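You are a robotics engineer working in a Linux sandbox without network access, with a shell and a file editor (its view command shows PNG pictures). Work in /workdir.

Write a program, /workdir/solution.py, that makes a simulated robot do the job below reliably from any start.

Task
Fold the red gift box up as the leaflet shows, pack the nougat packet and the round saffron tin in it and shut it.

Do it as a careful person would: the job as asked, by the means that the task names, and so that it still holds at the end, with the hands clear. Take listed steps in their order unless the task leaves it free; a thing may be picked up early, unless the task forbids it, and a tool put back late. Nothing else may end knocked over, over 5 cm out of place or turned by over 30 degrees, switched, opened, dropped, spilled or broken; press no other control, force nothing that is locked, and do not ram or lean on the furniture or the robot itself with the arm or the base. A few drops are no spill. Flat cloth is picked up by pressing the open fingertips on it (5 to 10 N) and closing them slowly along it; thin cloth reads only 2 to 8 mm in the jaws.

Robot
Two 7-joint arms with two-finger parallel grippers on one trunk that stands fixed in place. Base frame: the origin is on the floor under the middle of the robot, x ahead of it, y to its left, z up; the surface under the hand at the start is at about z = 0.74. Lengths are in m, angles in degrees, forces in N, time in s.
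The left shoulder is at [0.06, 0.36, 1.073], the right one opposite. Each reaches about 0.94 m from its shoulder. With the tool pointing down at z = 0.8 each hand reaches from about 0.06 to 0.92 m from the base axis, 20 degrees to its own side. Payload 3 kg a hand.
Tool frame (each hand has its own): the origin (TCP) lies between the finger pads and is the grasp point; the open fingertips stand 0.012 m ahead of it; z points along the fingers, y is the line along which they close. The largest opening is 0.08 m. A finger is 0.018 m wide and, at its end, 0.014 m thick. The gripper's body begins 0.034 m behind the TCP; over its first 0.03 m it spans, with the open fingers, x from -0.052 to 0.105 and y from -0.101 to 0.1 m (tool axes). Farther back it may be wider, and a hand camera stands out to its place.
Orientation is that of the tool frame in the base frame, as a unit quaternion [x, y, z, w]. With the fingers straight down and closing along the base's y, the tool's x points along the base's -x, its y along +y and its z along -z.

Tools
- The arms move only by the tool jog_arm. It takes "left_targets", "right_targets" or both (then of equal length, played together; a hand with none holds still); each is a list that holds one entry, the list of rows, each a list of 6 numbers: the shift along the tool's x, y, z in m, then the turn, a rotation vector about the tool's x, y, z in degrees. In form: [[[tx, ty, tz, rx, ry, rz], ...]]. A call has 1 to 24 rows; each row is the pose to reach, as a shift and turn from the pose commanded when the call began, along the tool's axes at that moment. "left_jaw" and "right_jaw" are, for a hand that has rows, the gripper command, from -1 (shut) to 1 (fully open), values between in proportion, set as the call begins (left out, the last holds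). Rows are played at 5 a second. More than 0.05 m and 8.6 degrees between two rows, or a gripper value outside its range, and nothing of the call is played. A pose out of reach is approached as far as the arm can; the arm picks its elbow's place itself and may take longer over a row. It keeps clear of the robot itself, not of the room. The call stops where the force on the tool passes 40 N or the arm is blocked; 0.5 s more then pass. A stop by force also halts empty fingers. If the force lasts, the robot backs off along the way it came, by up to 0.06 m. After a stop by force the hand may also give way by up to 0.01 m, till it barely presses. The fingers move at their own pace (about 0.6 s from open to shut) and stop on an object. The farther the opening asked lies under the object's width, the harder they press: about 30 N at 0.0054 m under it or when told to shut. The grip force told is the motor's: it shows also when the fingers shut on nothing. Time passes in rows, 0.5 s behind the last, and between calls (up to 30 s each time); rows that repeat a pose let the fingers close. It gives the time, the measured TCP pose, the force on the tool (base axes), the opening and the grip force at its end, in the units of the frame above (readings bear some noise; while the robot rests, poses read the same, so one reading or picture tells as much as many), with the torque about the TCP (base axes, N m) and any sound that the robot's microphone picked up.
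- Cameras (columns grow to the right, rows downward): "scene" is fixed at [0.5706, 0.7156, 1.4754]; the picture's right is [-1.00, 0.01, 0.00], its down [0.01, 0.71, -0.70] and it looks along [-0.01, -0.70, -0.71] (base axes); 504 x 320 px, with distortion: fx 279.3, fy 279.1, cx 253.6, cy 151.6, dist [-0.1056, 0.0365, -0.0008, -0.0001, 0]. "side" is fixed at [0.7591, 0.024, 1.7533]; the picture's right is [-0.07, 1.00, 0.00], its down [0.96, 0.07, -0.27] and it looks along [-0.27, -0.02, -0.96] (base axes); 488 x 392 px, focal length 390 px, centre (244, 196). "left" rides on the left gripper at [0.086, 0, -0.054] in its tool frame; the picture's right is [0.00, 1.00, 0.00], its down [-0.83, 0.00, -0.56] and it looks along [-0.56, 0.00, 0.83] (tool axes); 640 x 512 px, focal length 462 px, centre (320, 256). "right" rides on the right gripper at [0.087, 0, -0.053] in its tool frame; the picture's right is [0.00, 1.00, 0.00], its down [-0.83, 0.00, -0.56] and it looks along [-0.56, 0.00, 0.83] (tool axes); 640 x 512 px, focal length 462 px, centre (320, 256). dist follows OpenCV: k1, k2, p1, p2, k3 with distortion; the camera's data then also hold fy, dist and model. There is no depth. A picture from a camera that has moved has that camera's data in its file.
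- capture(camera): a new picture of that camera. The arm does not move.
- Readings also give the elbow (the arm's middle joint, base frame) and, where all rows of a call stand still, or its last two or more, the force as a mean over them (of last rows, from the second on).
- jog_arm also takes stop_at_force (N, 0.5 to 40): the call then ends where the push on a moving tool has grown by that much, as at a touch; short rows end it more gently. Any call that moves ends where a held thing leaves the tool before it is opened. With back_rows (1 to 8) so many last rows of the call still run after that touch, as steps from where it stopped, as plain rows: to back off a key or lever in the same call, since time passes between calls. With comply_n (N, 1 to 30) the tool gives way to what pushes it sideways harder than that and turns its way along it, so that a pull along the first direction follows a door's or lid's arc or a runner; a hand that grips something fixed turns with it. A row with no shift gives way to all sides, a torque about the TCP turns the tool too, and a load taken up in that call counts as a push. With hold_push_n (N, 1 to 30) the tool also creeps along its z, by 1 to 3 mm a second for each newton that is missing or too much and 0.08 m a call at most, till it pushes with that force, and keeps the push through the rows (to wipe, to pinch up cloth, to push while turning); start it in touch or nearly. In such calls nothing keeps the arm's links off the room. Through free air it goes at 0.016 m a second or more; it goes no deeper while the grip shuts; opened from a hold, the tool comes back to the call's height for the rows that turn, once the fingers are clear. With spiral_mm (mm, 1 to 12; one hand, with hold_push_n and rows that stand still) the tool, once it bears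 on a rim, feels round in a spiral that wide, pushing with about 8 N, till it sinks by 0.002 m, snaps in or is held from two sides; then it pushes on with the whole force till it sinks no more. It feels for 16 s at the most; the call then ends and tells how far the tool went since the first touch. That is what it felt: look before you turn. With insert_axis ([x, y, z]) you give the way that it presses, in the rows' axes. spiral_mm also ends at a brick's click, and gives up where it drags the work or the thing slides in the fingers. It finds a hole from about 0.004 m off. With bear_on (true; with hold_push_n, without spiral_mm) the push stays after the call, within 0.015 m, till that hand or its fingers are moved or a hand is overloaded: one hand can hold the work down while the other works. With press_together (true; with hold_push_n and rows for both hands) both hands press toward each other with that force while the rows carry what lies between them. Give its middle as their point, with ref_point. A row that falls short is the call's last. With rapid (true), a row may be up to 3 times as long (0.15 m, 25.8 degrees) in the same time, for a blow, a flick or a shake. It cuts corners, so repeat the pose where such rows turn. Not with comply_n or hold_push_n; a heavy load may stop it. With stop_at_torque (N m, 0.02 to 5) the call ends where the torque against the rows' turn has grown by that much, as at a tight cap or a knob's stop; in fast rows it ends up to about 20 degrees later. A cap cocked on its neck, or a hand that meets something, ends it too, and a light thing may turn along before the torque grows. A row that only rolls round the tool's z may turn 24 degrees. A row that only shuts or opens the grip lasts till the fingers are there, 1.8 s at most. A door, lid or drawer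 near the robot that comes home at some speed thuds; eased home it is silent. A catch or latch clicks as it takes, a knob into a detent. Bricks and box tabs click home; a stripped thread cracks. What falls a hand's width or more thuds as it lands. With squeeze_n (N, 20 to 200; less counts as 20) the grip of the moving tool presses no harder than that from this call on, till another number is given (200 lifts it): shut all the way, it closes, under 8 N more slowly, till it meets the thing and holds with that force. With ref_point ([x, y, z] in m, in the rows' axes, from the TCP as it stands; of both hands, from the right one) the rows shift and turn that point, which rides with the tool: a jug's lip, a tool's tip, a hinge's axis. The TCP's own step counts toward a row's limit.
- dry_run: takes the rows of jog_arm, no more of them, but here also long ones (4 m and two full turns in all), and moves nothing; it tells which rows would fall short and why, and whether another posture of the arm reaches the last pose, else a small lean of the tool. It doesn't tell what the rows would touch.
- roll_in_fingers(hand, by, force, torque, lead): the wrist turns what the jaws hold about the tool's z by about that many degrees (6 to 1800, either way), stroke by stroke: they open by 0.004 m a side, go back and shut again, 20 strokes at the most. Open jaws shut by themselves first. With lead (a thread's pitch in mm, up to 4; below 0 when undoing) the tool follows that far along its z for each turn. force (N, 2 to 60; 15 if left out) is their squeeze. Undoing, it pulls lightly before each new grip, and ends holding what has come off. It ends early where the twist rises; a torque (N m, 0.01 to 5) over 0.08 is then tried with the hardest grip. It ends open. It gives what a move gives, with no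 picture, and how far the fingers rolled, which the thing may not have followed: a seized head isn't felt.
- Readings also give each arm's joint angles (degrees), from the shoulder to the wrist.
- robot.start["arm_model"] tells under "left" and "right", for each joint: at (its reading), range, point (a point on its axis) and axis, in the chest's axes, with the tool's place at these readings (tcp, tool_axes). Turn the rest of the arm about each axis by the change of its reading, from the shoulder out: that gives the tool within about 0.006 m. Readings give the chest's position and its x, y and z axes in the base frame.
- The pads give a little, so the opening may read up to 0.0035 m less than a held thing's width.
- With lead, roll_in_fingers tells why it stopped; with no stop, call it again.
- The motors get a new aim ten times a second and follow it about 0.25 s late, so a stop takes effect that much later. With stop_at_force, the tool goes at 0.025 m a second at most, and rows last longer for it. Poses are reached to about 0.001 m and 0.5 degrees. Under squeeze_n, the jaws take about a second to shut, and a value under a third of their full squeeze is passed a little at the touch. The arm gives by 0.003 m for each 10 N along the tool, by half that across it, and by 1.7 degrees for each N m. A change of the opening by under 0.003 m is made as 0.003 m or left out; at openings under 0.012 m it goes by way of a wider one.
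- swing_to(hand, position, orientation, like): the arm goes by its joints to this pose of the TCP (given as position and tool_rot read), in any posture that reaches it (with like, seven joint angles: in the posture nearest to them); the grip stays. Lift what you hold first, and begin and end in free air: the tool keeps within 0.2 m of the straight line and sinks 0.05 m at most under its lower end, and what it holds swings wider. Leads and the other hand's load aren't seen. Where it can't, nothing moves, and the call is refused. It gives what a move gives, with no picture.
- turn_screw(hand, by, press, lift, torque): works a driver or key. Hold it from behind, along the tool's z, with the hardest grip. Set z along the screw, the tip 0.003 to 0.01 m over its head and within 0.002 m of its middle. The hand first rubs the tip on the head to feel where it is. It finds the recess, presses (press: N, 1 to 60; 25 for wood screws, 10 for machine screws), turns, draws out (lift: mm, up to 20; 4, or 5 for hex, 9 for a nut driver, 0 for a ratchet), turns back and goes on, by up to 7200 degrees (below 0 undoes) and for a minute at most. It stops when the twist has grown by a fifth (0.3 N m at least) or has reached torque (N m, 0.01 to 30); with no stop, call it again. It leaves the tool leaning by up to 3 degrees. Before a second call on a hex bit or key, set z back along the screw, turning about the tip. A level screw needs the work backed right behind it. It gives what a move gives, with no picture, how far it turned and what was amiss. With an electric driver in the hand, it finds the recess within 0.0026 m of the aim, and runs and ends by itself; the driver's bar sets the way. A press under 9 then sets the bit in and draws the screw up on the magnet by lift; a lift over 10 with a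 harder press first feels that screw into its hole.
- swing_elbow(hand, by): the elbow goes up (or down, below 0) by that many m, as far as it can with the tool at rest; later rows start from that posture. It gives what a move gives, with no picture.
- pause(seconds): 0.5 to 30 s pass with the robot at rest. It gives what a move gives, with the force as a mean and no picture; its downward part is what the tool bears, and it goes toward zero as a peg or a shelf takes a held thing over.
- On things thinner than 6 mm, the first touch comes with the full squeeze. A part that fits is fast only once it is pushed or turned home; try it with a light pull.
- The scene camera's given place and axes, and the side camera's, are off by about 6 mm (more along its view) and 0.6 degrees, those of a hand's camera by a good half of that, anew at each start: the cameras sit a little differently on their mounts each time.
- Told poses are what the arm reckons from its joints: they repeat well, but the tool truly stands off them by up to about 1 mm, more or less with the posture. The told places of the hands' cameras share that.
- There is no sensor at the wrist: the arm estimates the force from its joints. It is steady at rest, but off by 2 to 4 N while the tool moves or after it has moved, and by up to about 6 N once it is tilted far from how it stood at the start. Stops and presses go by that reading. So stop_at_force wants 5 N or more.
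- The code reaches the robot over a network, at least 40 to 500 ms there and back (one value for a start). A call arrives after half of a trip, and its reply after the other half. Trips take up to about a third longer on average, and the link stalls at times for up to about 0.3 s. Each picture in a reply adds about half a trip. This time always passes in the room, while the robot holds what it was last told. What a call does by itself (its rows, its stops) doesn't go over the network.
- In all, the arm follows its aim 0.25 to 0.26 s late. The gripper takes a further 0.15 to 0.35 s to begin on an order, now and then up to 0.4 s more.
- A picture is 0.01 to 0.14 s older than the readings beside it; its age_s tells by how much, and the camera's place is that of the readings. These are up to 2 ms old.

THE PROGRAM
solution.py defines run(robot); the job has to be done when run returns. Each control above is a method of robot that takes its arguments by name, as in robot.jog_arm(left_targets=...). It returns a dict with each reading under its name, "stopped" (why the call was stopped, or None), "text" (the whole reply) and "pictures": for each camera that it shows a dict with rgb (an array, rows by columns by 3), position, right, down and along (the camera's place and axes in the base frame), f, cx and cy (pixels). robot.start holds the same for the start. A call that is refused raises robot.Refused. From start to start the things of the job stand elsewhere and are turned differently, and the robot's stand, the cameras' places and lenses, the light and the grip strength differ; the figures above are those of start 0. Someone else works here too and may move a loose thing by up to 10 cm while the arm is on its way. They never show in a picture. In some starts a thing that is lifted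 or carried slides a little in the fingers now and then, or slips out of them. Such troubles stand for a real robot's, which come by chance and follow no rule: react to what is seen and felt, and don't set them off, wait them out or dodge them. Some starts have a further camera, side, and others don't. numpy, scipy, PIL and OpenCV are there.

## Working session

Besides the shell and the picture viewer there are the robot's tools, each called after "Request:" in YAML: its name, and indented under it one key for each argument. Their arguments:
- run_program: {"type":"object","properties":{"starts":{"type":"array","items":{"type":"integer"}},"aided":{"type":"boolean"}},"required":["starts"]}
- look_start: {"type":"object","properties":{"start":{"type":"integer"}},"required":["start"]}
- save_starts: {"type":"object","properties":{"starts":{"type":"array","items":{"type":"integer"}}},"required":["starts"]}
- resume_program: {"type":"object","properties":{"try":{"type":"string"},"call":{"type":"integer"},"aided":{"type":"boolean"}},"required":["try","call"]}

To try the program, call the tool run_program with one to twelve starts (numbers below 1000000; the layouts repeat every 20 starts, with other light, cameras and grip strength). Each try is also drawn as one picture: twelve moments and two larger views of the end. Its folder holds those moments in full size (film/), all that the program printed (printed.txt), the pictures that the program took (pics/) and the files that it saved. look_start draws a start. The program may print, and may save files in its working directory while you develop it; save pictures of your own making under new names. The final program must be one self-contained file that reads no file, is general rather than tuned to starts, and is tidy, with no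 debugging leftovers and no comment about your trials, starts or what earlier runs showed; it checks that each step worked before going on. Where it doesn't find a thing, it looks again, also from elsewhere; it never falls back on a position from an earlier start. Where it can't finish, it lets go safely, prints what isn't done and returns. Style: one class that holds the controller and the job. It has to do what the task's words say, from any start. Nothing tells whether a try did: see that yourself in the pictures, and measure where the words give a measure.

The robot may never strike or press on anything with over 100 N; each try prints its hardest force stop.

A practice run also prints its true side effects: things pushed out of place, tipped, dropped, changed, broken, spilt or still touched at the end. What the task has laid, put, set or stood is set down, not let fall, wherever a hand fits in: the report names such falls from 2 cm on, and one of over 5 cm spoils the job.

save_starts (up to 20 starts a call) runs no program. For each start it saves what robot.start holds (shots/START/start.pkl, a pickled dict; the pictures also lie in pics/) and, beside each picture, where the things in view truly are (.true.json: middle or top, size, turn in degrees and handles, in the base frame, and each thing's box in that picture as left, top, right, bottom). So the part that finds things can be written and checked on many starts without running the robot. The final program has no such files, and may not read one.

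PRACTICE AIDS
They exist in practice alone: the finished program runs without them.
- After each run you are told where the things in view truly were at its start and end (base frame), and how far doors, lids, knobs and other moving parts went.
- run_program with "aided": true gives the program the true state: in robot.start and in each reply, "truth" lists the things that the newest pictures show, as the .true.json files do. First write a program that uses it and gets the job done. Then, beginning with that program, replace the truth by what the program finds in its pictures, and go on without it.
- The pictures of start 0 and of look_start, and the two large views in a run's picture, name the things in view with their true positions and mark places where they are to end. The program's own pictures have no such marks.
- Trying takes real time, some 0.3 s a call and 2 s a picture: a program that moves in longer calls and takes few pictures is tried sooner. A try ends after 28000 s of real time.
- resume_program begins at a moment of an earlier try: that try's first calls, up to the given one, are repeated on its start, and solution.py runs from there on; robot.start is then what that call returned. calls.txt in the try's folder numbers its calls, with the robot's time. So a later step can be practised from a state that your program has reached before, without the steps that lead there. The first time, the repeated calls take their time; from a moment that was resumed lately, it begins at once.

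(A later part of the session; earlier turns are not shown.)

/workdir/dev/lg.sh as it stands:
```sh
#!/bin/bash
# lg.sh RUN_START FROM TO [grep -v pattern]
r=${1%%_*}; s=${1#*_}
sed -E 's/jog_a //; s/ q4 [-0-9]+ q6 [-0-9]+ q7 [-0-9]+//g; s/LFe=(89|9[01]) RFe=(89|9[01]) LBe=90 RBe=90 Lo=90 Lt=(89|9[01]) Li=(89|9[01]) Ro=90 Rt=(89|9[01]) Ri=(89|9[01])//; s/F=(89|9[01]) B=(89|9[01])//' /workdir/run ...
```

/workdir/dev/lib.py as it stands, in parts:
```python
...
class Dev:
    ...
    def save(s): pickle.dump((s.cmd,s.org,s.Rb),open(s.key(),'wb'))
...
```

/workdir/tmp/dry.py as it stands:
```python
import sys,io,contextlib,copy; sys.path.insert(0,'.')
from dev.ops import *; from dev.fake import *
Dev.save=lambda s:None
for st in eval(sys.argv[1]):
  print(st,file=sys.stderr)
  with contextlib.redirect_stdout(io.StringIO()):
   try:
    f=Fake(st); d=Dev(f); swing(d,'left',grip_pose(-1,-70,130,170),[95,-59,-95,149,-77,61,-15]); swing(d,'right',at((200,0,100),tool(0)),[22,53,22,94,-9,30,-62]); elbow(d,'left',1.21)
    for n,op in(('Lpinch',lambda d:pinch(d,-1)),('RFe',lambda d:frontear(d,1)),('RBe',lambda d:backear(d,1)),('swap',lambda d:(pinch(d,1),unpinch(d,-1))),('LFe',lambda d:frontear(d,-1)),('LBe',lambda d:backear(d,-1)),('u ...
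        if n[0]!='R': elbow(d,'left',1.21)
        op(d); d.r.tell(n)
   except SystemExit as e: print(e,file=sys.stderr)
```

```bash
cd /workdir; cat src/h_pack.py src/i_lid.py src/j_job.py
```

```text
    # ---- Packing ----

    def find_gift(self, gift):
        """Looks down on the table beside the box, from one place after another."""
        best, place = 0.05, None
        for x, y in ((470, -190), (600, -170), (520, -360), (370, -200), (500, -20)):
            self.go(RIGHT, (np.array([x, y, 330.0]), fingers_down(180, -20)), jaw=68)
            contrast, seen = self.spot(*self.look(RIGHT), gift, (x - 20, y), 250, (BOARD / 2,))
            if contrast > best:
                best, place = contrast, seen
            if best > 0.1:
                break
        if place is None:
            raise Trouble(f"the {gift.name} is not to be seen")
        return place

    def sight_gift(self, gift, near, floors):
        """Place of a gift under the right hand, with the view that shows it."""
        view, = self.look(RIGHT)
        contrast, place = self.spot(view, gift, near, 40, floors)
        if contrast < gift.contrast:
            raise Trouble(f"the {gift.name} is no longer where it was")
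        return place, view

    def take_gift(self, gift):
        def over(z):
            return self.pose((gift.off_middle, 0, floor + 9 + z), fingers_down(0, 5), frame=place)

        place, floor = self.find_gift(gift), BOARD
        self.go(RIGHT, over(150), over(90))
        place, view = self.sight_gift(gift, place, np.arange(0, 13, 1.5))
        beside = to_base(place, grid(range(-20, 21, 5), (-36, 36), BOARD / 2))
        floor = BOARD * (1 - self.sample(view, view["mat"], beside).mean())
        self.go(RIGHT, over(60), over(32))
        place, _ = self.sight_gift(gift, place, floor + np.arange(-3, 4, 1.5))
        self.go(RIGHT, over(28))
        self.go(RIGHT, over(0), stop_at_force=8)
        self.set_jaw(RIGHT, 0, rows=6, squeeze_n=20)
        self.go(RIGHT, over(35), step=20, carrying=True)
        if not self.holds(gift):
            raise Slipped(f"the {gift.name} is not between the fingers")

    def holds(self, gift):
        return abs(self.opening(RIGHT) - gift.width) < 5

    def put_gift(self, gift):
        x, y = np.subtract(gift.slot, (0, gift.off_middle))

        def tips(x, y, z):
            return self.pose((x, y, z), about_y(gift.roll) @ fingers_down(-90, 5))

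        self.go(RIGHT, tips(245, -25, 65), tips(170, -25, 95), tips(x, y - 10, 95), tips(x, y, 80),
                tips(x, y, gift.tips_z + 22), step=25, carrying=True)
        with suppress(Stopped):
            self.go(RIGHT, tips(x, y, gift.tips_z), stop_at_force=8, carrying=True)
        self.set_jaw(RIGHT, self.opening(RIGHT) + 4.5, rows=4)
        self.go(RIGHT, tips(x, y, 75), step=20)

    def locate_box(self):
        """Finds the folded box by its foot, looking again from higher up where that is needed."""
        known = self.box
        for corner in ((105, -85, 135), (140, -100, 260)):
            self.go(RIGHT, self.pose(corner, fingers_down(-45), frame=known))
            views = self.look(RIGHT)
            match, self.box = self.search(views, FOOT, FOOT[:3], known[2] + np.arange(-45, 46, 3))
            if match > 0.5 and self.fit_box(views, FOOT_EDGES, 0.5) > 25:
                return
        raise Trouble("the box is not to be seen")

    def check_box(self):
        """Finds the box and slides it back to its place for packing if it has been pushed away."""
        self.locate_box()
        off = np.subtract(self.box, FOR_PACKING)
        if np.hypot(*off[:2]) > 20 or abs(off[2]) > 8:
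            self.go(RIGHT, self.pose((200, -60, 200), fingers_down(-90)))
            self.rise(LEFT, 270)
            self.go(LEFT, self.at_front_wall(LEFT, -70, 270, 170))
            self.pinch_front(LEFT)
            self.slide_by_front(FOR_PACKING)
            self.release_front(LEFT)
            self.locate_box()

    def packed(self, gift):
        """Whether the right hand, looking in over the front wall, sees a gift on the box's floor."""
        self.go(RIGHT, self.pose((0, -25, 130), fingers_down(-90, -5)))
        contrast, place = self.spot(*self.look(RIGHT), gift, self.box, 80, np.arange(CARD, 25, 2))
        x, y, _ = to_frame(self.box, at_height(place[:2], 0))
        return contrast > gift.contrast and abs(x) < 62 and abs(y) < 36

    def set_down(self, gift):
        """Lowers a gift that the right hand holds onto whatever is under it, and leaves it there."""
        if self.holds(gift):
            with suppress(Stopped):
                self.go(RIGHT, self.shifted(RIGHT, (0, 0, 18 - self.aim[RIGHT][0][2])), stop_at_force=8)
            self.set_jaw(RIGHT, gift.width + 5, rows=4)
        self.rise(RIGHT, 190)

    def make_room(self):
        """Sets the tin aside if it lies where a finger has to go down beside the packet."""
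        nougat, tin = self.find_gift(NOUGAT), self.find_gift(TIN)
        along, across, _ = to_frame(nougat, at_height(tin[:2], 0))
        if abs(along - NOUGAT.off_middle) < 42 and abs(across) < 82:
            self.take_gift(TIN._replace(yaws=(nougat[2] % 180 + 90,)))
            position, rotation = self.aim[RIGHT]
            aside = to_base(nougat, (along, np.copysign(92, across), position[2]))
            self.go(RIGHT, (aside, rotation), step=20, carrying=True)
            self.set_down(TIN)

    def pack(self, gift):
        for _ in range(6):
            self.check_box()
            try:
                if gift is NOUGAT:
                    self.make_room()
                self.take_gift(gift)
                self.put_gift(gift)
            except Trouble as trouble:
                print(f"Looking again: {trouble}")
                self.set_down(gift)
            self.check_box()
            if self.packed(gift):
                return
        raise Trouble(f"the {gift.name} does not get into the box")

    # ---- The lid ----

    def fold_wing(self, hand):
        """The rear finger sweeps a wing forward, then both fingers crease it against the lid."""
        rotation = mirrored(hand, 0, 55)

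        def sweeping(angle, radius, gap=0):
            c, s = cos_sin(angle)
            off = 1 + gap
            return self.pose((hand * (78 + radius * c + off * s), 55 - radius * s + off * c, 121), rotation,
                             (-9, hand * (24 + np.interp(angle, (70, 110), (THICK, 0))), TIP))

        def tips(x, y, z=121):
            return self.pose((hand * x, y, z), rotation, (-9, 0, TIP))

        self.go(hand, self.pose((hand * 230, -20, 150), rotation), jaw=48)
        self.set_elbow(hand)
        self.go(hand, self.pose((hand * 220, 105, 130), rotation), sweeping(0, 75, 14), sweeping(0, 36, 14))
        self.go(hand, *[sweeping(angle, np.interp(angle, (0, 65, 135), (36, 42, 34)))
                        for angle in range(0, 136, 15)], step=10)
        for jaw in (32, 22, 10):
            self.go(hand, *[tips(54, 56.5 - jaw / 2)] * 2, jaw=jaw, squeeze_n=20)
        self.wait(3)
        self.go(hand, tips(54, 51.5), tips(54, 50), tips(60, 46), tips(100, 46, 131), jaw=40, step=8)
        self.go(hand, self.pose((hand * 170, 20, 170), rotation))

    def wing_folded(self, hand):
        self.go(hand, self.pose((hand * 150, -40, 240), mirrored(hand, 0, 10)))
        return self.bare(hand, grid(hand * np.arange(102, 123, 4), 54, range(115, 141, 5)))

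    def fold_wings(self):
        def fold(hand):
            self.insist(hand, partial(self.fold_wing, hand), partial(self.wing_folded, hand),
                        "a wing of the lid does not stay folded")

        self.check_box()
        try:
            self.pinch_front(RIGHT)
        except Trouble as trouble:
            print(f"Looking again: {trouble}")
            self.rise(RIGHT, 190)
            self.check_box()
            self.pinch_front(RIGHT)
        fold(LEFT)
        self.hold_rim(LEFT)
        self.release_front(RIGHT)
        fold(RIGHT)

    @staticmethod
    def on_tuck(lid, tuck, distance):
        """Point of the tuck flap, for the lid's angle from upright and the flap's angle to the lid."""
        (c1, s1), (c2, s2) = cos_sin(lid), cos_sin(lid + tuck)
        return np.array([10, 56.5 - 110 * s1 - distance * s2, 63 + 110 * c1 + distance * c2])

    def fold_tuck(self):
        """Bends the tuck flap forward between the fingers, then creases it with the palm."""
        def gripping(lid, tuck, distance=35):
            return self.pose(self.on_tuck(lid, tuck, distance), about_x(lid + tuck) @ fingers_down(0),
                             (0, 0, 0))

        def palming(lid, tuck, shift=(0, 0, 0)):
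            return self.pose(self.on_tuck(lid, tuck, 54) + shift,
                             about_x(max(0, lid + tuck - 90)) @ fingers_down(0), (0, 40, -34))

        self.go(RIGHT, self.pose((170, 20, 270), fingers_down(0, 25)), gripping(0, 0, 85), gripping(0, 0),
                jaw=60)
        self.set_jaw(RIGHT, 20, rows=2)
        self.set_jaw(RIGHT, 0, rows=4, squeeze_n=20)
        if not self.holds_card(RIGHT):
            raise Trouble("the tuck flap is not between the fingers")
        self.go(RIGHT, *[gripping(-tuck / 4, tuck) for tuck in (10, 20, 30, 40, *[50] * 10)])
        self.go(RIGHT, *[gripping(-12.5, 50)] * 3, palming(-3, 25, (0, -22, 15)), jaw=80)
        self.go(RIGHT, palming(-5, 35), palming(-8, 50), palming(-14, 70), palming(-18, 90),
                palming(-20, 108), palming(-20, 125), step=10)
        self.wait(5)
        self.go(RIGHT, palming(-15, 105), palming(-8, 80), palming(-8, 80, (0, 0, 65)), step=15)

    def tuck_folded(self):
        """Whether the right hand sees the tuck flap reach forward from the top of the lid."""
        self.go(RIGHT, self.pose((10, 70, 235), fingers_down(0)), jaw=58)
        flap = np.array([self.on_tuck(-10, 71, distance) for distance in range(22, 41, 3)])
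        card, _ = self.shows(*self.look(RIGHT), flap + grid(range(-72, -63, 2), 0, 0))
        return card.mean() > 0.5

    def close_lid(self):
        """Wedges lid and tuck flap between the fingers and leads the flap in behind the front wall."""
        def rear_tip(point, jaw, roll=0, lean=0):
            return self.pose(point, about_x(roll) @ fingers_down(0, lean), (0, -jaw / 2, TIP))

        def astride(lid):
            roll = max(lid - 31, 0)
            behind, before = np.tan(np.radians([lid - roll, 60 - lid + roll]))
            depth = 28 / (behind + before)
            off = about_x(roll) @ (0, 1 + depth * behind, -depth)
            return rear_tip(self.on_tuck(lid, 0, 0) + off, 30, roll)

        def on_lid(lid, jaw, roll=0):
            return rear_tip(self.on_tuck(lid, 0, -27) + (0, 0, 1), jaw, roll)

        self.go(RIGHT, rear_tip((10, 105, 222), 58, -12, 14), jaw=58)
        self.go(RIGHT, rear_tip((10, 105, 160), 58, -12, 10), step=8)
        self.go(RIGHT, *[rear_tip((10, 77, 162), 30, -12, 5)] * 3, jaw=30, step=8, squeeze_n=200)
        self.go(RIGHT, *[astride(lid) for lid in (0, 7)], step=6)
        self.stop_pressing(LEFT)
        self.go(RIGHT, *[astride(lid) for lid in (15, 23, 31, 40, 49, 58, 66)], step=8)
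        self.go(RIGHT, on_lid(68, 30, 24), on_lid(71, 30, 14), step=4, turn=5)
        self.go(RIGHT, *[on_lid(73, 46, 6)] * 2, on_lid(76, 46), jaw=46)
        self.go(RIGHT, *[on_lid(lid, 46) for lid in (80, 84, 87, 89)], step=2)
        self.go(RIGHT, self.shifted(RIGHT, (0, 0, 60)), step=8)

    def reopen_lid(self):
        """Lifts the lid by the edge of a tuck flap that has stayed outside, and holds the box again."""
        def lifting(lid, shift=(0, 0, 0)):
            rotation = about_x(np.clip(lid + 20, 0, 35)) @ fingers_down(0)
            return self.pose(self.on_tuck(lid, 62, 55) + shift, rotation, (0, -THICK, TIP - 22))

        self.go(RIGHT, lifting(66, (0, -40, 110)), lifting(66, (0, -30, 0)), jaw=0)
        self.go(RIGHT, *[lifting(lid) for lid in range(66, -35, -10)], step=12)
        self.wait(5)
        self.go(RIGHT, lifting(0), lifting(0, (0, 0, 65)), step=20)
        self.hold_rim(LEFT)

    def press_lid_home(self):
        def over(z):
            return self.pose((10, -36, 64 + z), fingers_down(0))

        self.go(RIGHT, over(70), over(10), jaw=0, step=15)
        self.press(RIGHT, over, 13)
        self.wait(4)
        self.go(RIGHT, over(10), over(65), step=20)

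    def is_shut(self):
        """Whether no card stands up over the box's top or out before its front wall."""
        self.rise(RIGHT, 240, jaw=0)
        self.locate_box()
        self.go(RIGHT, self.pose((120, -75, 180), fingers_down(0, 15)), jaw=80)
        view, = self.look(RIGHT)
        above = grid(-78, range(-50, -9, 5), range(74, 85, 5))
        before = grid(range(-50, 51, 10), range(-71, -64, 3), (15, 25))
        return all(self.shows(view, points)[0].mean() < 0.15 for points in (above, before))

    def shut_box(self):
        self.insist(RIGHT, self.fold_tuck, self.tuck_folded, "the tuck flap does not stay folded")
        for _ in range(3):
            with suppress(Stopped):
                self.close_lid()
            if self.is_shut():
                self.insist(RIGHT, self.press_lid_home, self.is_shut, "the lid does not stay shut")
                return
            self.reopen_lid()
        raise Trouble("the tuck flap does not go in behind the front wall")

    # ---- The job ----

    def begin_box(self):
        """Fetches the blank and folds its front wall, starting anew if the blank has shifted."""
        for _ in range(3):
            self.fetch_blank()
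            upright = {hand: (self.aim[hand], self.reading[NAME[hand] + "_joint angles"]) for hand in NAME}
            try:
                self.pin_blank()
                self.fold_front_wall()
                return
            except Trouble as trouble:
                print(f"Looking again: {trouble}")
            self.go(RIGHT, self.shifted(RIGHT, (0, -40, 20)), self.shifted(RIGHT, (0, -50, 120)))
            self.rise(LEFT, 200)
            for hand in (RIGHT, LEFT):
                self.swing(hand, *upright[hand])
        raise Trouble("the front wall does not come up")

    def fold_back_wall(self):
        self.raise_back_wall()
        self.crease_back_wall()

    def fold_all_ears(self):
        self.turn_for_ears()
        self.fold_ears(LEFT)
        self.fold_ears(RIGHT)
        self.straighten_walls()

    def clear_hands(self):
        """Lets go of whatever card the hands hold and lifts them off the box."""
        for hand in NAME:
            with suppress(Trouble, self.robot.Refused):
                self.set_jaw(hand, self.opening(hand) + 30, rows=4)
                self.rise(hand, 250)

    def work(self):
        steps = (("fold up the front wall", self.begin_box),
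                 ("fold up the back wall", self.fold_back_wall),
                 ("fold in the ears", self.fold_all_ears),
                 ("fold and lock the left wall", self.fold_left_wall),
                 ("fold and lock the right wall", self.fold_right_wall),
                 ("pack the nougat packet", partial(self.pack, NOUGAT)),
                 ("pack the saffron tin", partial(self.pack, TIN)),
                 ("fold the wings of the lid", self.fold_wings),
                 ("shut the lid", self.shut_box))
        for number, (_, step) in enumerate(steps):
            try:
                step()
            except (Trouble, self.robot.Refused) as trouble:
                print(f"Stopped: {trouble}. Not done: {'; '.join(what for what, _ in steps[number:])}.")
                break
        else:
            print("The box is folded, packed and shut.")
        self.clear_hands()


def run(robot):
    GiftBoxJob(robot).work()
```

```bash
cd /workdir; cat dev/h.py; cat tmp/plan1.py; cat tmp/ed.py; cat tmp/l.sh; ls runs/115_start216 runs/115_start216/pics | head -60
```

```text
"""Practice harness: logs the job against the truth, saves states for resuming."""
import sys,pickle,glob,os,time,traceback
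sys.path.insert(0,'/workdir')
import numpy as np
import job
from job import *
np.set_printoptions(precision=1,suppress=True,linewidth=220)
SHORT={'front wall':'F','back wall':'B','lid':'lid','tuck flap':'tuck','left front ear':'LFe','right front ear':'RFe','left back ear':'LBe','right back ear':'RBe','left outer wall':'Lo','left wall top':'Lt','left inner wall':'Li','right outer wall':'Ro','right wall top':'Rt','right inner wall':'Ri','left lid wing':'Lw','right lid wing':'Rw'}
class Spy:
    def __init__(s,r): s.r=r; s.start=r.start; s.n=0; s.truth={}; s.now={}; s.Refused=r.Refused; s.see(r.start); s.worst=[999,0,0]
    def see(s,r):
        if 'truth' in r: s.now={t['name']:t for t in r['truth']}; s.truth.update(s.now)
    def __getattr__(s,k):
        f=getattr(s.r,k)
        def g(**a):
            r=f(**a); s.n+=1; s.see(r); s.after(k,a,r); return r
        return g
class Dev(GiftBoxJob):
    verbose=True
    def __init__(s,robot,resume=None,at=None,box=None):
        spy=Spy(robot); spy.after=s.after; s.said=None; s.out=open('log.txt','w')
        if resume:
            st=pickle.load(open('/workdir/runs/%03d_start%d/state_%03d.pkl'%resume,'rb')); s.__dict__.update(dict(clicks=0,leaflet=ACROSS*0+800),**st); s.robot=spy; spy.n=at or resume[2]
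            if at: s.reading=robot.start; s.aim={h:s.measured(h) for h in NAME}; s.box=s.box if box is None else box
        else: super().__init__(spy)
    def log(s,*a): print(*a,file=s.out,flush=True)
    def say(s,*a): s.log(*a); print(*a)
    def state(s):
        b=s.robot.truth.get('red gift box'); o=''
        if b and s.box is not None:
            e=to_frame(s.box,np.array(b['centre'])*1000-TABLE); o='[%+.0f %+.0f %+.0f%s] '%(e[0],e[1],wrapped(b['yaw']-s.box[2]),' tilt%d'%b['tilt'] if b['tilt'] else '')
        for k,v in SHORT.items():
            t=s.robot.truth.get('red gift box '+k)
            if t and abs(t['now'])>2.5: o+='%s=%.0f '%(v,t['now'])
        for k in('nougat packet','round saffron tin'):
            t=s.robot.truth.get(k)
            if t and s.box is not None and getattr(s,'items',0): o+='%s%s%s '%(k[:3],to_frame(s.box,np.array(t['centre'])*1000-TABLE).round().astype(int),'tilt%d'%t['tilt'] if t.get('tilt') else '')
        return o
    def find_gift(s,g): s.items=1; return super().find_gift(g)
    def spot(s,v,g,*a):
        r=super().spot(v,g,*a); t=s.robot.truth.get('round saffron tin' if g is TIN or g.name==TIN.name else g.name)
        s.log('   spot %.2f'%r[0],np.array(r[1]),t and np.array(t['centre'][:2])*1000-r[1][:2]); return r
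    def after(s,k,a,r):
        f=sys._getframe(2); names=[]
        while f and len(names)<3:
            if f.f_code.co_filename.endswith('job.py') and f.f_code.co_name not in('order','move','go','set_jaw','look','wait','<listcomp>'): names.append('%s:%d'%(f.f_code.co_name,f.f_lineno))
            f=f.f_back
        o='#%d %s %s'%(s.robot.n,k[:5],names[0] if names else '')
        if k=='capture': o+=' '+a['camera']
        else:
            s.reading=r
            for h in NAME:
                if NAME[h]+'_targets' in a or a.get('hand')==NAME[h]:
                    q=r[NAME[h]+'_joint angles']; F=s.force(h) if s.box is not None else np.zeros(3)
                    o+=' | %s p%s F%s w%.0f q4 %.0f q6 %.0f q7 %.0f'%(NAME[h][0],to_frame((0,0,0) if s.box is None else s.box,s.measured(h)[0]).round().astype(int),F.round().astype(int),s.opening(h),q[3],q[5],q[6])
            for l in r['text'].split('\n'):
                if not l.startswith(('t:','left_','right_','chest','left joints','right joints','stops so far')): o+='\n   >> '+l[:250]
            if r['stopped'] and 'left the tool' not in r['stopped']: print('STOP',s.robot.n,names,r['stopped'][:90])
        st=s.state()
        if st!=s.said: o+='\n      '+st
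        s.said=st; s.log(o)
    def mark(s,tag):
        pickle.dump({k:v for k,v in s.__dict__.items() if k not in('robot','out')},open('state_%03d.pkl'%s.robot.n,'wb'))
        (s.say if tag=='end' else s.log)('== %d t%.0f %s %s'%(s.robot.n,s.reading['t'],tag,s.state()))
    def fit_box(s,*a,**k):
        n=super().fit_box(*a,**k); s.log('   fit',n,np.array(s.box),s.state()[:14],*['%s %s'%(c[0],np.r_[e[:3],e[3:]*10]) for c,e in s.mount_error.items() if k.get('calibrate')]); return n
    def locate_leaflet(s):
        super().locate_leaflet(); s.log('   leaflet',s.leaflet[::8].astype(int),'goal',s.route()[-1])
    def search(s,*a):
        r=super().search(*a); s.log('   match %.2f'%r[0]); return r
    def feel_edge(s,hand,finger,outward,expected):
        r=super().feel_edge(hand,finger,outward,expected); s.log('   felt %+.1f low %.1f'%(r[0]-expected,r[1]),s.state()[:14]); return r
    def shows(s,v,P):
        r=super().shows(v,P); s.log('   shows card %.2f mat %.2f edge %.2f'%(r[0].mean(),r[1].mean(),(1-r[0]-r[1]).max(axis=0).mean())); return r
    def whole(s,skip=0):
        ok=s.steps(*['begin_box','raise_back_wall','crease_back_wall','turn_for_ears',('fold_ears',LEFT),('fold_ears',RIGHT),'straighten_walls','fold_left_wall','fold_right_wall',('pack',NOUGAT),('pack',TIN),'fold_wings','shut_box'][skip:])
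        s.clear_hands(); s.mark('end')
    fine=()
    def move(s,ways,**k):
        f=sys._getframe(1)
        while f.f_code.co_name in('go','set_jaw'): f=f.f_back
        if f.f_code.co_name not in s.fine: return super().move(ways,**k)
        for ps in zip(*ways.values()): super().move({h:[p] for h,p in zip(ways,ps)},**k)
    def steps(s,*steps):
        for st in steps:
            name,*args=st if isinstance(st,tuple) else (st,)
            try: getattr(s,name)(*args)
            except Trouble as e: s.say('TROUBLE',name,e); return False
            s.mark(name+''.join(' %s'%(getattr(a,'name',a),) for a in args))
        return True
import sys; sys.path.insert(0,'/workdir')
from job import *
np.set_printoptions(precision=0,suppress=True,linewidth=200)
j=GiftBoxJob.__new__(GiftBoxJob)
j.leaflet=np.interp(ACROSS,ACROSS[::8],[800,798,773,768,768,763,763,758,753,753,748,748,743,783])
for j.box in ((524,275,10),(500,262,-5.4)):
    P=j.route(); print(np.array(P).T)
    for c in CAGES: print(np.array([j.strain(c,p) for p in P]),c)
    c,p=j.plan_drag(); print(c,len(p))
def P(f): return '/workdir/src/'+f+('' if f.endswith('.py') else '.py')
def sub(f,a,b):
    s=open(P(f)).read(); assert s.count(a)==1,(f,a,s.count(a)); open(P(f),'w').write(s.replace(a,b))
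def between(f,a,b,new):
    s=open(P(f)).read(); i=s.index(a); j=s.index(b,i) if b else len(s); open(P(f),'w').write(s[:i]+new+s[j:])
#!/bin/bash
W=${W:-260} /workdir/dev/lg.sh $1 $2 $3 "${4:-pause|feel_edge}" | sed -E 's/LFe=90 |LBe=90 |RFe=90 |RBe=90 |tuck=[0-9] |Lo=90 Lt=[0-9]+ Li=[0-9]+ //g; s/; the commanded pose is now the measured one//; s/\(the readings are from after the stop\)//; s/the force on the tool passed its limit/LIMIT/'
runs/115_start216:
calls.txt
film
film.png
log.txt
pics
printed.txt
solution.py
state_187.pkl
state_221.pkl
state_228.pkl
state_238.pkl
state_265.pkl
state_292.pkl
state_304.pkl
state_351.pkl
state_400.pkl
state_574.pkl

runs/115_start216/pics:
000_left.json
000_left.png
000_right.json
000_right.png
000_scene.json
000_scene.png
000_side.json
000_side.png
002_left.json
002_left.png
003_right.json
003_right.png
004_scene.json
004_scene.png
007_left.json
007_left.png
008_right.json
008_right.png
013_left.json
013_left.png
014_right.json
014_right.png
017_left.json
017_left.png
018_right.json
018_right.png
022_left.json
022_left.png
023_right.json
023_right.png
026_left.json
026_left.png
027_right.json
027_right.png
031_left.json
031_left.png
032_right.json
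032_right.png
050_left.json
050_left.png
```

```bash
cd /workdir; cat dev/dry.py | head -80; ls shots | head -30; grep -h "leaflet \[" runs/115_start*/log.txt | awk '!s[$0]++' | head -5
```

```text
"""Kinematic run of job.py: reach margins and the points that the hands sweep."""
import sys; sys.path.insert(0,'/workdir')
import numpy as np, job
from job import *
from dev.fake import *
FEET={0:((862,255),(745,-150)),1:((930,420),(870,8)),2:((772,297),(805,-118)),3:((847,412),(732,20)),4:((845,285),(820,-132)),5:((826,310),(746,-103)),6:((772,281),(866,-128)),7:((937,427),(800,37)),8:((765,477),(735,57)),9:((652,444),(787,53)),10:((915,345),(890,-70)),11:((745,220),(839,-189)),12:((822,282),(785,-140)),13:((690,347),(785,-67)),14:((822,472),(688,77)),15:((692,517),(787,105)),16:((802,372),(877,-45)),17:((740,497),(815,80)),18:((792,207),(762,-208)),19:((762,520),(790,98))}
def hand_points(p,R,w):
    P=[(x,y,12) for x in(-10,10) for y in(-w/2-14,w/2+14)]+[(x,y,z) for x in(-30,30) for y in(-100,100) for z in(-34,-95)]+[(105,y,z) for y in(-22,22) for z in(-38,-72)]+[(-52,y,z) for y in(-25,25) for z in(-40,-90)]
    return p+np.array(P)@R.T
def clearance(P,foot,end=False):
    a,b=np.array(foot,float); u=(a-b)/np.linalg.norm(a-b); n=np.array([u[1],-u[0]]); d=P[:,:2]-(a+b)/2
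    f=-(d@n)+np.minimum(P[:,2],265)*.727; e=np.abs(d@u)-210
    return np.max([f,e,P[:,2]-265],axis=0).min()
class Rec(Fake):
    Refused=KeyError
    def __init__(s,*a): super().__init__(*a); s.pts=[]
    def jog_arm(s,**k):
        for h in M:
            for r in k.get(h+'_targets',[[]])[0]:
                p,R=s.c[h]; s.pts.append(hand_points((p+R@r[:3])*1000-TABLE,R@Rot.from_rotvec(r[3:],degrees=True).as_matrix(),s.w[h]*1000))
        return super().jog_arm(**k)
class Dry(GiftBoxJob):
    def look(s,*c): return [None]*len(c)
    def refit(s,*a,**k): return {LEFT:None,RIGHT:None}
    def bare(s,*a): return True
    def shows(s,v,P): return [np.zeros(P.shape[:-1])]*2
    def holds_card(s,h): return True
    def confirm_blank(s): pass
    def press(s,h,f,n): s.go(h,f(-3))
    def feel_edge(s,h,f,o,e): s.go(h,f(e+12,5),f(e,0)); return e,0
    def click_tabs(s,h): s.clicks+=2
    def search(s,*a): return 1,s.box
    def fit_box(s,*a,**k): return 1000
    def tuck_folded(s): super().tuck_folded(); return True
    def spot(s,*a): return 1,s.box
def dry(box,steps,tell=False,setup=None):
    f=Rec(); j=Dry(f); j.box=box; j.leaflet=ACROSS*0+800; out={}
    if setup: setup(j)
    for st in steps:
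        name,*a=st if isinstance(st,tuple) else (st,); f.pts=[]; f.worst=[]
        try: getattr(j,name)(*a)
        except SystemExit: out[name+str(a and a[0])]=None; break
        out[name+(str(a[0])[:2] if a else '')]=(np.vstack(f.pts),np.array(f.worst).min(0))
    return out
ALL=['pin_blank','fold_front_wall','raise_back_wall','crease_back_wall','turn_for_ears',('fold_ears',LEFT),('fold_ears',RIGHT),'straighten_walls','fold_left_wall','fold_right_wall','locate_box',('packed',TIN),'fold_wings','shut_box']
def line(w): return 'sig %.3f mrg %3.0f gap %3.0f low %3.0f q6 %3.0f q4 %3.0f..%3.0f'%(w[0],w[1],w[2]*1000,(w[3]-.74)*1000,w[4],w[6],-w[5])
if __name__=='__main__':
    for k,v in dry(FOR_LONG_WALLS,ALL).items():
        if v is None: print(k,'UNREACHABLE'); continue
        c={s:clearance(v[0],f) for s,f in FEET.items()}
        print(k.ljust(17),line(v[1]),' '.join('%d:%.0f'%(s,x) for s,x in sorted(c.items(),key=lambda t:t[1])[:5]))
0
1
10
11
12
13
14
15
16
17
18
19
2
3
4
5
6
7
8
9
   leaflet [793 768 763 753 743 768 800 800 800 800 800 800 800 800] goal [450.  242.2 -38. ]
   leaflet [793 768 763 748 743 768 800 800 800 800 800 800 800 800] goal [450.  242.2 -38. ]
   leaflet [788 773 758 753 743 768 800 800 800 800 800 800 800 800] goal [450.  242.2 -38. ]
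   leaflet [800 800 800 800 800 800 800 793 773 763 758 753 788 800] goal [450.  242.2 -38. ]
   leaflet [800 800 800 800 800 800 800 793 773 763 758 748 783 800] goal [450.  242.2 -38. ]
```

```bash
cd /workdir; W=200 tmp/l.sh 115_216 400 574 "pause" | cut -c1-190 | head -230
```

```text
#400 release_front:683 l p[-170 -71 130] F[2 0 2] w28
#401 locate_box:1040 r p[105 -85 147] F[-1 1 1] w24
#403 locate_box:1041 right match 0.76 fit 67 [490.1 212.5 -90. ] [+2 -1 +0] F=9
#404 find_gift:984 r p[402 -20 330] F[-3 -2 1] w68 [+2 -1 +0] nou[412 53 19] rou[505 82 18]
#406 find_gift:985 right spot 0.18 [544.8 -198.8 195. ] [-1.8 -0.2]
#407 find_gift:984 r p[403 -20 330] F[-2 -2 1] w68
#409 find_gift:985 right spot 0.25 [574.9 -292.6 180. ] [-2.9 0.6]
#410 find_gift:984 r p[403 -20 330] F[-2 -2 1] w68
#412 find_gift:985 right spot 0.18 [544.8 -198.8 195. ] [-1.8 -0.2]
#413 take_gift:1007 r p[414 44 120] F[-1 -1 3] w68
#415 sight_gift:996 right spot 0.31 [544.4 -198.5 195. ] [-1.4 -0.5]
#416 take_gift:1011 r p[414 44 61] F[-2 0 2] w68 [+2 -1 +0] nou[443 59 19] rou[505 82 18]
#418 sight_gift:996 right spot 0.26 [548.2 -229.7 195. ] [0.8 -0.3]
#419 take_gift:1013 r p[445 47 58] F[-3 0 2] w68
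#420 take_gift:1014 r p[445 48 39] F[-2 -2 3] w68 >> stopped in row 1 (right hand): the force on the tool changed by as much as was asked; the commanded pose now lies on the row's line, as f
#421 rise:320 r p[446 47 190] F[-2 -2 0] w68
#422 locate_box:1040 r p[106 -85 147] F[-4 -2 1] w68
#424 locate_box:1041 right match 0.76 fit 67 [489.9 212.6 -90. ] [+2 -1 -0] F=9
#425 packed:1062 r p[1 -23 143] F[-2 -3 2] w68 [+2 -1 -0] nou[443 59 19] rou[505 82 18]
#427 packed:1063 right spot 0.08 [445.3 184.8 90. ] [103.7 -414.8]
#428 locate_box:1040 r p[106 -85 148] F[-3 -1 1] w68
#430 locate_box:1041 right match 0.75 fit 67 [490.1 212.7 -90. ] [+2 -1 -0] F=9
#431 find_gift:984 r p[403 -20 330] F[-2 -2 1] w68
#433 find_gift:985 right spot 0.19 [549.7 -229.6 195. ] [-0.7 -0.4]
#434 find_gift:984 r p[403 -20 330] F[-1 -2 2] w68
#436 find_gift:985 right spot 0.23 [574.2 -292.6 180. ] [-2.2 0.6]
#437 find_gift:984 r p[403 -20 330] F[-1 -2 2] w68
#439 find_gift:985 right spot 0.24 [574.2 -292.6 105. ] [-2.2 0.6]
#440 take_gift:1007 r p[505 83 120] F[-1 -2 2] w68
#442 sight_gift:996 right spot 0.53 [572.4 -290.9 105. ] [-0.4 -1.1]
#443 take_gift:1011 r p[503 81 62] F[-2 -1 3] w68
#445 sight_gift:996 right spot 0.44 [572.7 -292. 105. ] [-0.7 0. ]
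#446 take_gift:1013 r p[504 82 58] F[-2 -1 4] w68
#447 take_gift:1014 r p[504 81 30] F[-2 -1 1] w68
#448 take_gift:1015 r p[504 82 30] F[-2 -1 1] w50
#449 take_gift:1016 r p[504 81 65] F[-2 -1 0] w50 [+2 -1 -0] nou[443 59 19] rou[506 82 53]
#450 make_room:1083 r p[529 90 64] F[-4 -2 0] w50 [+2 -1 -0] nou[443 59 19] rou[530 90 52]
#451 set_down:1071 r p[529 90 29] F[-4 -3 3] w50 >> stopped in row 2 (right hand): the force on the tool changed by as much as was asked; the commanded pose now lies on the row's line, as fa
#452 set_down:1072 r p[529 90 29] F[-3 -3 2] w56
#453 rise:320 r p[529 90 190] F[-1 -1 1] w56
#454 find_gift:984 r p[402 -20 330] F[0 -1 1] w68
#456 find_gift:985 right spot 0.19 [550.4 -229.6 195. ] [-1.4 -0.4]
#457 take_gift:1007 r p[445 49 120] F[-1 -2 1] w68
#459 sight_gift:996 right spot 0.32 [550. -228.6 195. ] [-1. -1.4]
#460 take_gift:1011 r p[444 49 62] F[-2 -1 1] w68
#462 sight_gift:996 right spot 0.27 [548.2 -229. 195. ] [0.8 -1. ]
#463 take_gift:1013 r p[445 48 58] F[-3 -2 1] w68
#464 take_gift:1014 r p[445 48 30] F[-3 -3 1] w68
#465 take_gift:1015 r p[445 48 30] F[-3 -2 1] w48
#466 take_gift:1016 r p[446 48 65] F[-2 -1 -2] w48 [+2 -1 -0] nou[443 59 54] rou[530 90 18]
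#467 put_gift:1029 r p[355 14 70] F[-1 -1 2] w24 >> stopped in row 5 (right hand): the held thing left the tool [+2 -1 -0] nou[399 38 19] rou[530 90 
#468 rise:320 r p[356 14 190] F[-3 -1 0] w0
#469 locate_box:1040 r p[105 -85 147] F[-1 -2 1] w0
#471 locate_box:1041 right match 0.76 fit 67 [490. 212.4 -90. ] [+1 -1 -0] F=9
#472 packed:1062 r p[0 -25 142] F[-1 -3 2] w0 [+1 -1 -0] nou[398 38 19] rou[529 90 18]
#474 packed:1063 right spot 0.08 [444.7 185.3 90. ] [83.3 -371.3]
#475 locate_box:1040 r p[106 -85 147] F[-3 0 2] w0
#477 locate_box:1041 right match 0.75 fit 67 [489.9 212.6 -90. ] [+2 -1 -0] F=9
#478 find_gift:984 r p[402 -20 330] F[-2 -3 1] w68 [+2 -1 -0] nou[399 38 19] rou[530 90 18]
#480 find_gift:985 right spot 0.17 [528. -186.2 195. ] [0. 0.2]
#481 find_gift:984 r p[402 -20 331] F[-2 -2 1] w68
#483 find_gift:985 right spot 0.28 [582.6 -318.5 180. ] [-2.6 1.5]
#484 find_gift:984 r p[402 -20 331] F[-2 -2 1] w68
#486 find_gift:985 right spot 0.17 [528.7 -186.2 195. ] [-0.7 0.2]
#487 take_gift:1007 r p[402 28 120] F[-4 -1 3] w68
#489 sight_gift:996 right spot 0.31 [529.7 -185.2 195. ] [-1.7 -0.8]
#490 take_gift:1011 r p[401 29 62] F[-2 -2 2] w68
#492 sight_gift:996 right spot 0.28 [527.9 -185.6 195. ] [0.1 -0.4]
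#493 take_gift:1013 r p[400 27 58] F[-2 -1 3] w68
#494 take_gift:1014 r p[401 27 30] F[-4 -3 3] w68
#495 take_gift:1015 r p[401 27 30] F[-4 -3 3] w48
#496 take_gift:1016 r p[401 27 65] F[-3 0 -1] w48 [+2 -1 -0] nou[399 38 54] rou[530 90 18]
#497 put_gift:1029 r p[91 -21 107] F[-1 -1 0] w30 >> stopped in row 15 (right hand): the held thing left the tool [+2 -1 -0] nou[119 -13 10] rou[530 
#498 rise:320 r p[91 -21 190] F[-3 -1 0] w0
#499 locate_box:1040 r p[105 -85 146] F[-3 -1 2] w0
#501 locate_box:1041 right match 0.68 fit 66 [490. 213.8 -90.1] [+3 -1 +0] F=9
#502 packed:1062 r p[1 -24 142] F[-3 -3 2] w0 [+3 -1 +0] nou[120 -13 10] rou[531 91 18]
#504 packed:1063 right spot 0.09 [448.2 132.8 96. ] [28.8 -38.8]
#505 locate_box:1040 r p[105 -85 147] F[-3 -2 2] w0
#507 locate_box:1041 right match 0.68 fit 66 [489.9 213.9 -90.1] [+3 -1 +0] F=9
#508 find_gift:984 r p[404 -20 330] F[-3 -1 0] w68
#510 find_gift:985 right spot 0.15 [474.1 37.1 180. ] [2.9 56.9]
#511 find_gift:984 r p[404 -20 330] F[-2 -1 1] w68
#513 find_gift:985 right spot 0.27 [582.6 -318.5 180. ] [-2.6 1.5]
#514 find_gift:984 r p[404 -20 330] F[-2 -1 1] w68
#516 find_gift:985 right spot 0.15 [474.1 37.1 180. ] [2.9 56.9]
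#517 take_gift:1007 r p[176 -27 120] F[-2 -3 2] w68
#519 sight_gift:996 right spot 0.11 [477.9 47.9 183. ] [-0.9 46.1]
#520 rise:320 r p[177 -27 190] F[-2 -2 1] w68
#521 locate_box:1040 r p[105 -85 147] F[0 -1 2] w68
#523 locate_box:1041 right match 0.66 fit 65 [490. 213.9 -90.2] [+3 -1 +0] F=9
#524 packed:1062 r p[0 -25 142] F[0 -1 1] w68
#526 packed:1063 right spot 0.09 [448.2 132.9 96. ] [28.8 -38.9]
#527 locate_box:1040 r p[105 -86 147] F[-3 -1 0] w68
#529 locate_box:1041 right match 0.66 fit 65 [489.9 214. -90.1] [+3 -1 +0] F=9
#530 find_gift:984 r p[403 -20 330] F[-4 -2 3] w68
#532 find_gift:985 right spot 0.15 [474.1 37.1 180. ] [2.9 56.9]
#533 find_gift:984 r p[404 -20 330] F[-4 -2 3] w68
#535 find_gift:985 right spot 0.26 [582.6 -318.5 180. ] [-2.6 1.5]
#536 find_gift:984 r p[404 -20 330] F[-4 -2 3] w68
#538 find_gift:985 right spot 0.16 [474.1 37.1 180. ] [2.9 56.9]
#539 take_gift:1007 r p[177 -27 119] F[-2 0 2] w68
#541 sight_gift:996 right spot 0.11 [477.9 47.9 183. ] [-0.9 46.1]
#542 rise:320 r p[177 -27 190] F[-2 -4 -1] w68
#543 locate_box:1040 r p[105 -86 147] F[0 0 1] w68
#545 locate_box:1041 right match 0.67 fit 65 [490.1 213.9 -90.1] [+3 -1 +0] F=9
#546 packed:1062 r p[0 -25 141] F[-1 -2 1] w68
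#548 packed:1063 right spot 0.09 [448.3 132.9 96. ] [28.7 -38.9]
#549 locate_box:1040 r p[105 -86 147] F[-3 -2 1] w68
#551 locate_box:1041 right match 0.67 fit 65 [489.8 214. -90.1] [+3 -1 +0] F=9
#552 find_gift:984 r p[405 -20 329] F[-1 -3 1] w68
#554 find_gift:985 right spot 0.15 [474.1 37.1 180. ] [2.9 56.9]
#555 find_gift:984 r p[404 -20 330] F[-1 -3 1] w68
#557 find_gift:985 right spot 0.29 [582.6 -318.5 180. ] [-2.6 1.5]
#558 find_gift:984 r p[404 -20 330] F[-1 -3 1] w68
#560 find_gift:985 right spot 0.15 [474.1 37.1 180. ] [2.9 56.9]
#561 take_gift:1007 r p[177 -27 120] F[-3 -2 1] w68
#563 sight_gift:996 right spot 0.11 [477.9 47.9 183. ] [-0.9 46.1]
#564 rise:320 r p[178 -27 190] F[-1 -2 0] w68
#565 locate_box:1040 r p[105 -85 147] F[-1 -3 1] w68
#567 locate_box:1041 right match 0.66 fit 65 [490.2 213.8 -90.1] [+3 -1 +0] F=9
#568 packed:1062 r p[-1 -25 142] F[-1 -2 1] w68
#570 packed:1063 right spot 0.09 [448.4 132.8 96. ] [28.6 -38.8] TROUBLE pack the nougat packet does not get into the box
#571 clear_hands:1287 l p[-166 -71 130] F[3 2 2] w58
#572 rise:320 l p[-166 -72 250] F[3 2 3] w58
#573 clear_hands:1287 r p[0 -25 142] F[-1 -2 0] w80
#574 rise:320 r p[0 -25 250] F[-1 -2 1] w80
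```

```bash
cd /workdir; ls runs/115_start216/pics | grep png | tail -32 | tr '\n' ' '; python - <<'E'
from PIL import Image
fs=['501','504','510','519']
im=Image.new('RGB',(1280,1024))
for i,f in enumerate(fs): im.paste(Image.open(f'runs/115_start216/pics/{f}_right.png'),((i%2)*640,(i//2)*512))
im.save('tmp/v.png')
E
```

```text
511_right.png 520_right.png 523_right.png 527_right.png 530_right.png 533_right.png 536_right.png 539_right.png 542_right.png 551_right.png 554_right.png 558_right.png 561_right.png 564_right.png 567_right.png 570_right.png 574_right.png 577_right.png 580_right.png 583_right.png 586_right.png 590_right.png 593_right.png 597_right.png 600_right.png 603_right.png 606_right.png 609_right.png 612_right.png 615_right.png 619_right.png 623_right.png Traceback (most recent call last):
  File "<stdin>", line 4, in <module>
    fp = builtins.open(filename, "rb")
FileNotFoundError: [Errno 2] No such file or directory: 'runs/115_start216/pics/501_right.png'
```

View /workdir/tmp/v.png

```text
The path /workdir/tmp/v.png does not exist. Please provide a valid path.
```

```bash
cd /workdir; python - <<'E'
from PIL import Image
fs=['606','609','612','615']
im=Image.new('RGB',(1280,1024))
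for i,f in enumerate(fs): im.paste(Image.open(f'runs/115_start216/pics/{f}_right.png'),((i%2)*640,(i//2)*512))
im.save('tmp/v.png')
E
```

```text
(no output)
```

View /workdir/tmp/v.png

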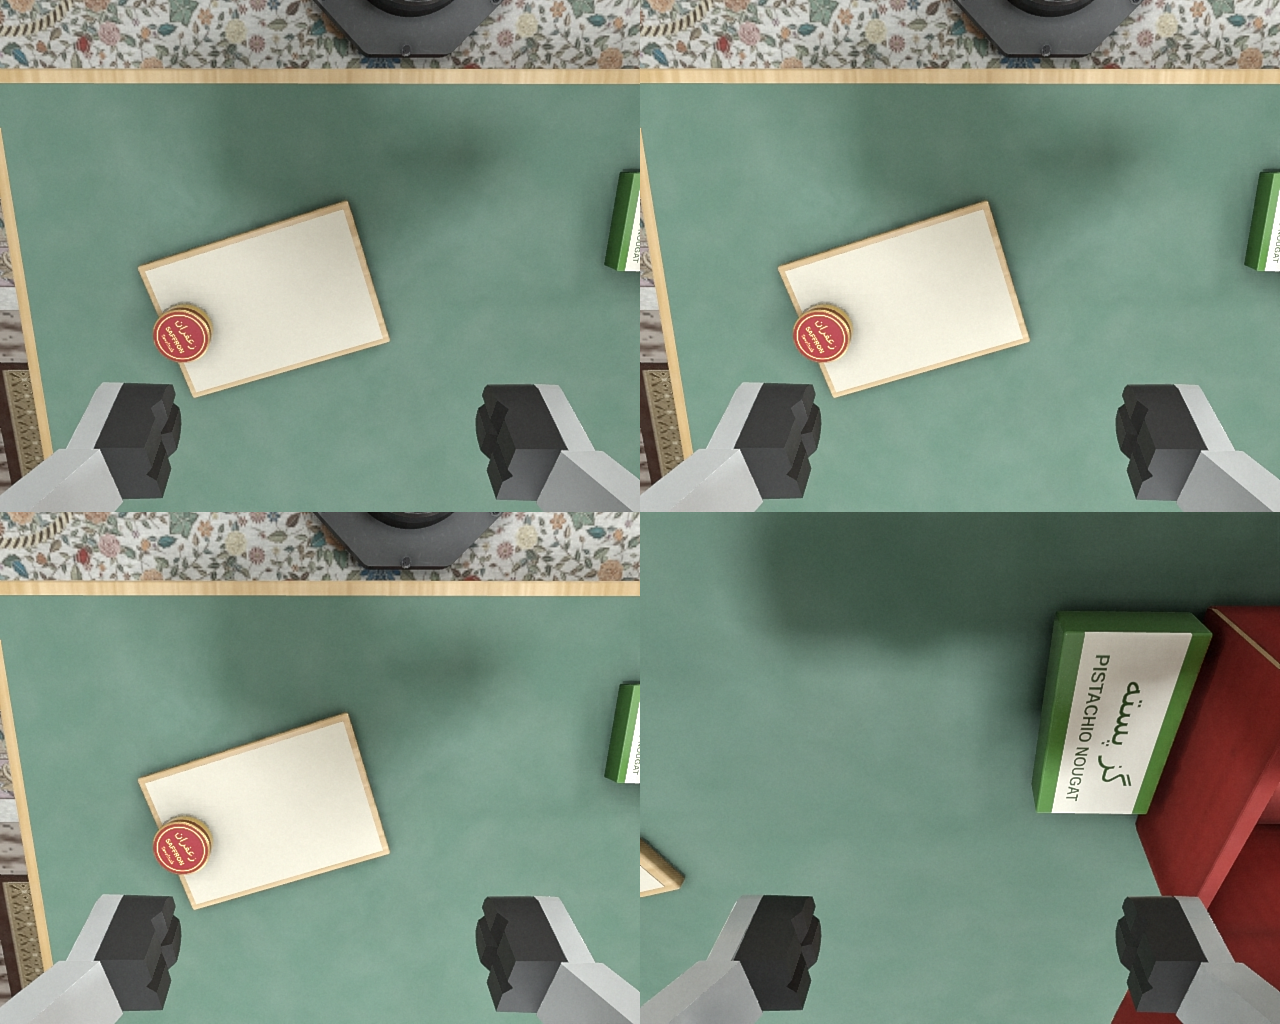

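```bash
cd /workdir; grep -l "put_gift" runs/*/log.txt | wc -l; grep -c "put_gift" runs/*/log.txt | awk -F: '$2>0' | wc -l; for f in $(grep -l "put_gift\|take_gift" runs/*/log.txt); do grep -A3 -E "^#[0-9]+ jog_a (put_gift|take_gift|make_room)" $f | grep -B1 -A2 "left the tool" | tr '\n' ' ' | sed -E 's/q4 [0-9-]+ q6 [0-9-]+ q7 [0-9-]+//g; s/; the commanded[^\[]*//g; s/L[FB]e=[0-9]+ |R[FB]e=[0-9]+ |[LR][oti]=[0-9]+ //g' | cut -c1-420 | sed "s|^|$f |" | grep . ; done; grep -h "Looking again" runs/*/printed.txt | cut -c1-90 | sed -E 's/row [0-9]+/row N/' | sort | uniq -c
```

```text
69
69
runs/098_start6/log.txt #372 jog_a put_gift:976 | r p[378 -45  70] F[ 1  3 -1] w43     >> stopped in row 5 (right hand): the held thing left the tool[+1 +0 -0] F=90 B=89 tuck=3 nou[-28   5  12] rou[429 -55  18]  #373 jog_a rise:292 | r p[378 -46 190] F[-1  3 -1] w0  
runs/108_start224/log.txt #352 jog_a put_gift:1029 | r p[270 -13  76] F[1 1 0] w40     >> stopped in row 11 (right hand): the held thing left the tool[+1 -1 -0] F=90 B=89 tuck=3 nou[-30   4  12] rou[300   5   9]  #353 jog_a rise:320 | r p[270 -13 190] F[-1  0  0] w0  
runs/115_start216/log.txt #467 jog_a put_gift:1029 | r p[355  14  70] F[-1 -1  2] w24     >> stopped in row 5 (right hand): the held thing left the tool[+2 -1 -0] F=90 B=89 tuck=3 nou[399  38  19] rou[530  90  18]  #468 jog_a rise:320 | r p[356  14 190] F[-3 -1  0] w0  -- #497 jog_a put_gift:1029 | r p[ 91 -21 107] F[-1 -1  0] w30     >> stopped in row 15 (right hand): the held thing left the tool[+2 -1 -0] F=90 B=89 tuck=3 nou[119 -13  10] r
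     11 Looking again: stopped in row N (right hand): the force on the tool changed by as much as 
      1 Looking again: stopped in row N (right hand): the force on the tool passed its limit at 40
      2 Looking again: stopped in row N (right hand): the held thing left the tool; the commanded
      4 Looking again: stopped in row N (right hand): the held thing left the tool; the commanded 
     15 Looking again: the nougat packet is no longer where it was
      6 Looking again: the saffron tin is no longer where it was
      1 Looking again: the saffron tin is not to be seen
```

```bash
cd /workdir; grep -H "left the tool" runs/*/printed.txt | cut -c1-140; cat runs/115_start216/printed.txt
```

```text
runs/061_start13/printed.txt:   STOP stopped in row 2 (right hand): the held thing left the tool; the commanded pose is now the measured one
runs/063_start13/printed.txt:   STOP stopped in row 3 (right hand): the held thing left the tool; the commanded pose is now the measured one
runs/063_start13/printed.txt:   STOP stopped in row 4 (right hand): the held thing left the tool; the commanded pose is now the measured one
runs/098_start6/printed.txt:Looking again: stopped in row 5 (right hand): the held thing left the tool; the commanded pose is now the measur
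runs/105_start200/printed.txt:Looking again: stopped in row 1 (right hand): the held thing left the tool; the commanded pose is now the meas
runs/105_start204/printed.txt:Looking again: stopped in row 6 (right hand): the held thing left the tool; the commanded pose is now the meas
runs/108_start224/printed.txt:Looking again: stopped in row 11 (right hand): the held thing left the tool; the commanded pose is now the mea
runs/115_start216/printed.txt:Looking again: stopped in row 5 (right hand): the held thing left the tool; the commanded pose is now the meas
runs/115_start216/printed.txt:Looking again: stopped in row 15 (right hand): the held thing left the tool; the commanded pose is now the mea
STOP 420 ['take_gift:1014', 'pack:1092'] stopped in row 1 (right hand): the force on the tool changed by as much as was asked; the 
Looking again: stopped in row 1 (right hand): the force on the tool changed by as much as was asked; the commanded pose now lies on the row's line, as far along as the tool got
STOP 451 ['set_down:1071', 'make_room:1084', 'pack:1091'] stopped in row 2 (right hand): the force on the tool changed by as much as was asked; the 
Looking again: stopped in row 5 (right hand): the held thing left the tool; the commanded pose is now the measured one
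Looking again: stopped in row 15 (right hand): the held thing left the tool; the commanded pose is now the measured one
Looking again: the nougat packet is no longer where it was
Looking again: the nougat packet is no longer where it was
Looking again: the nougat packet is no longer where it was
TROUBLE pack the nougat packet does not get into the box
== 574 t899 end [+3 -1 +0] F=90 B=89 tuck=3 LFe=90 RFe=90 LBe=90 RBe=90 Lo=90 Lt=89 Li=90 Ro=90 Rt=89 Ri=90 nou[120 -13  10] rou[531  91  18] 
```

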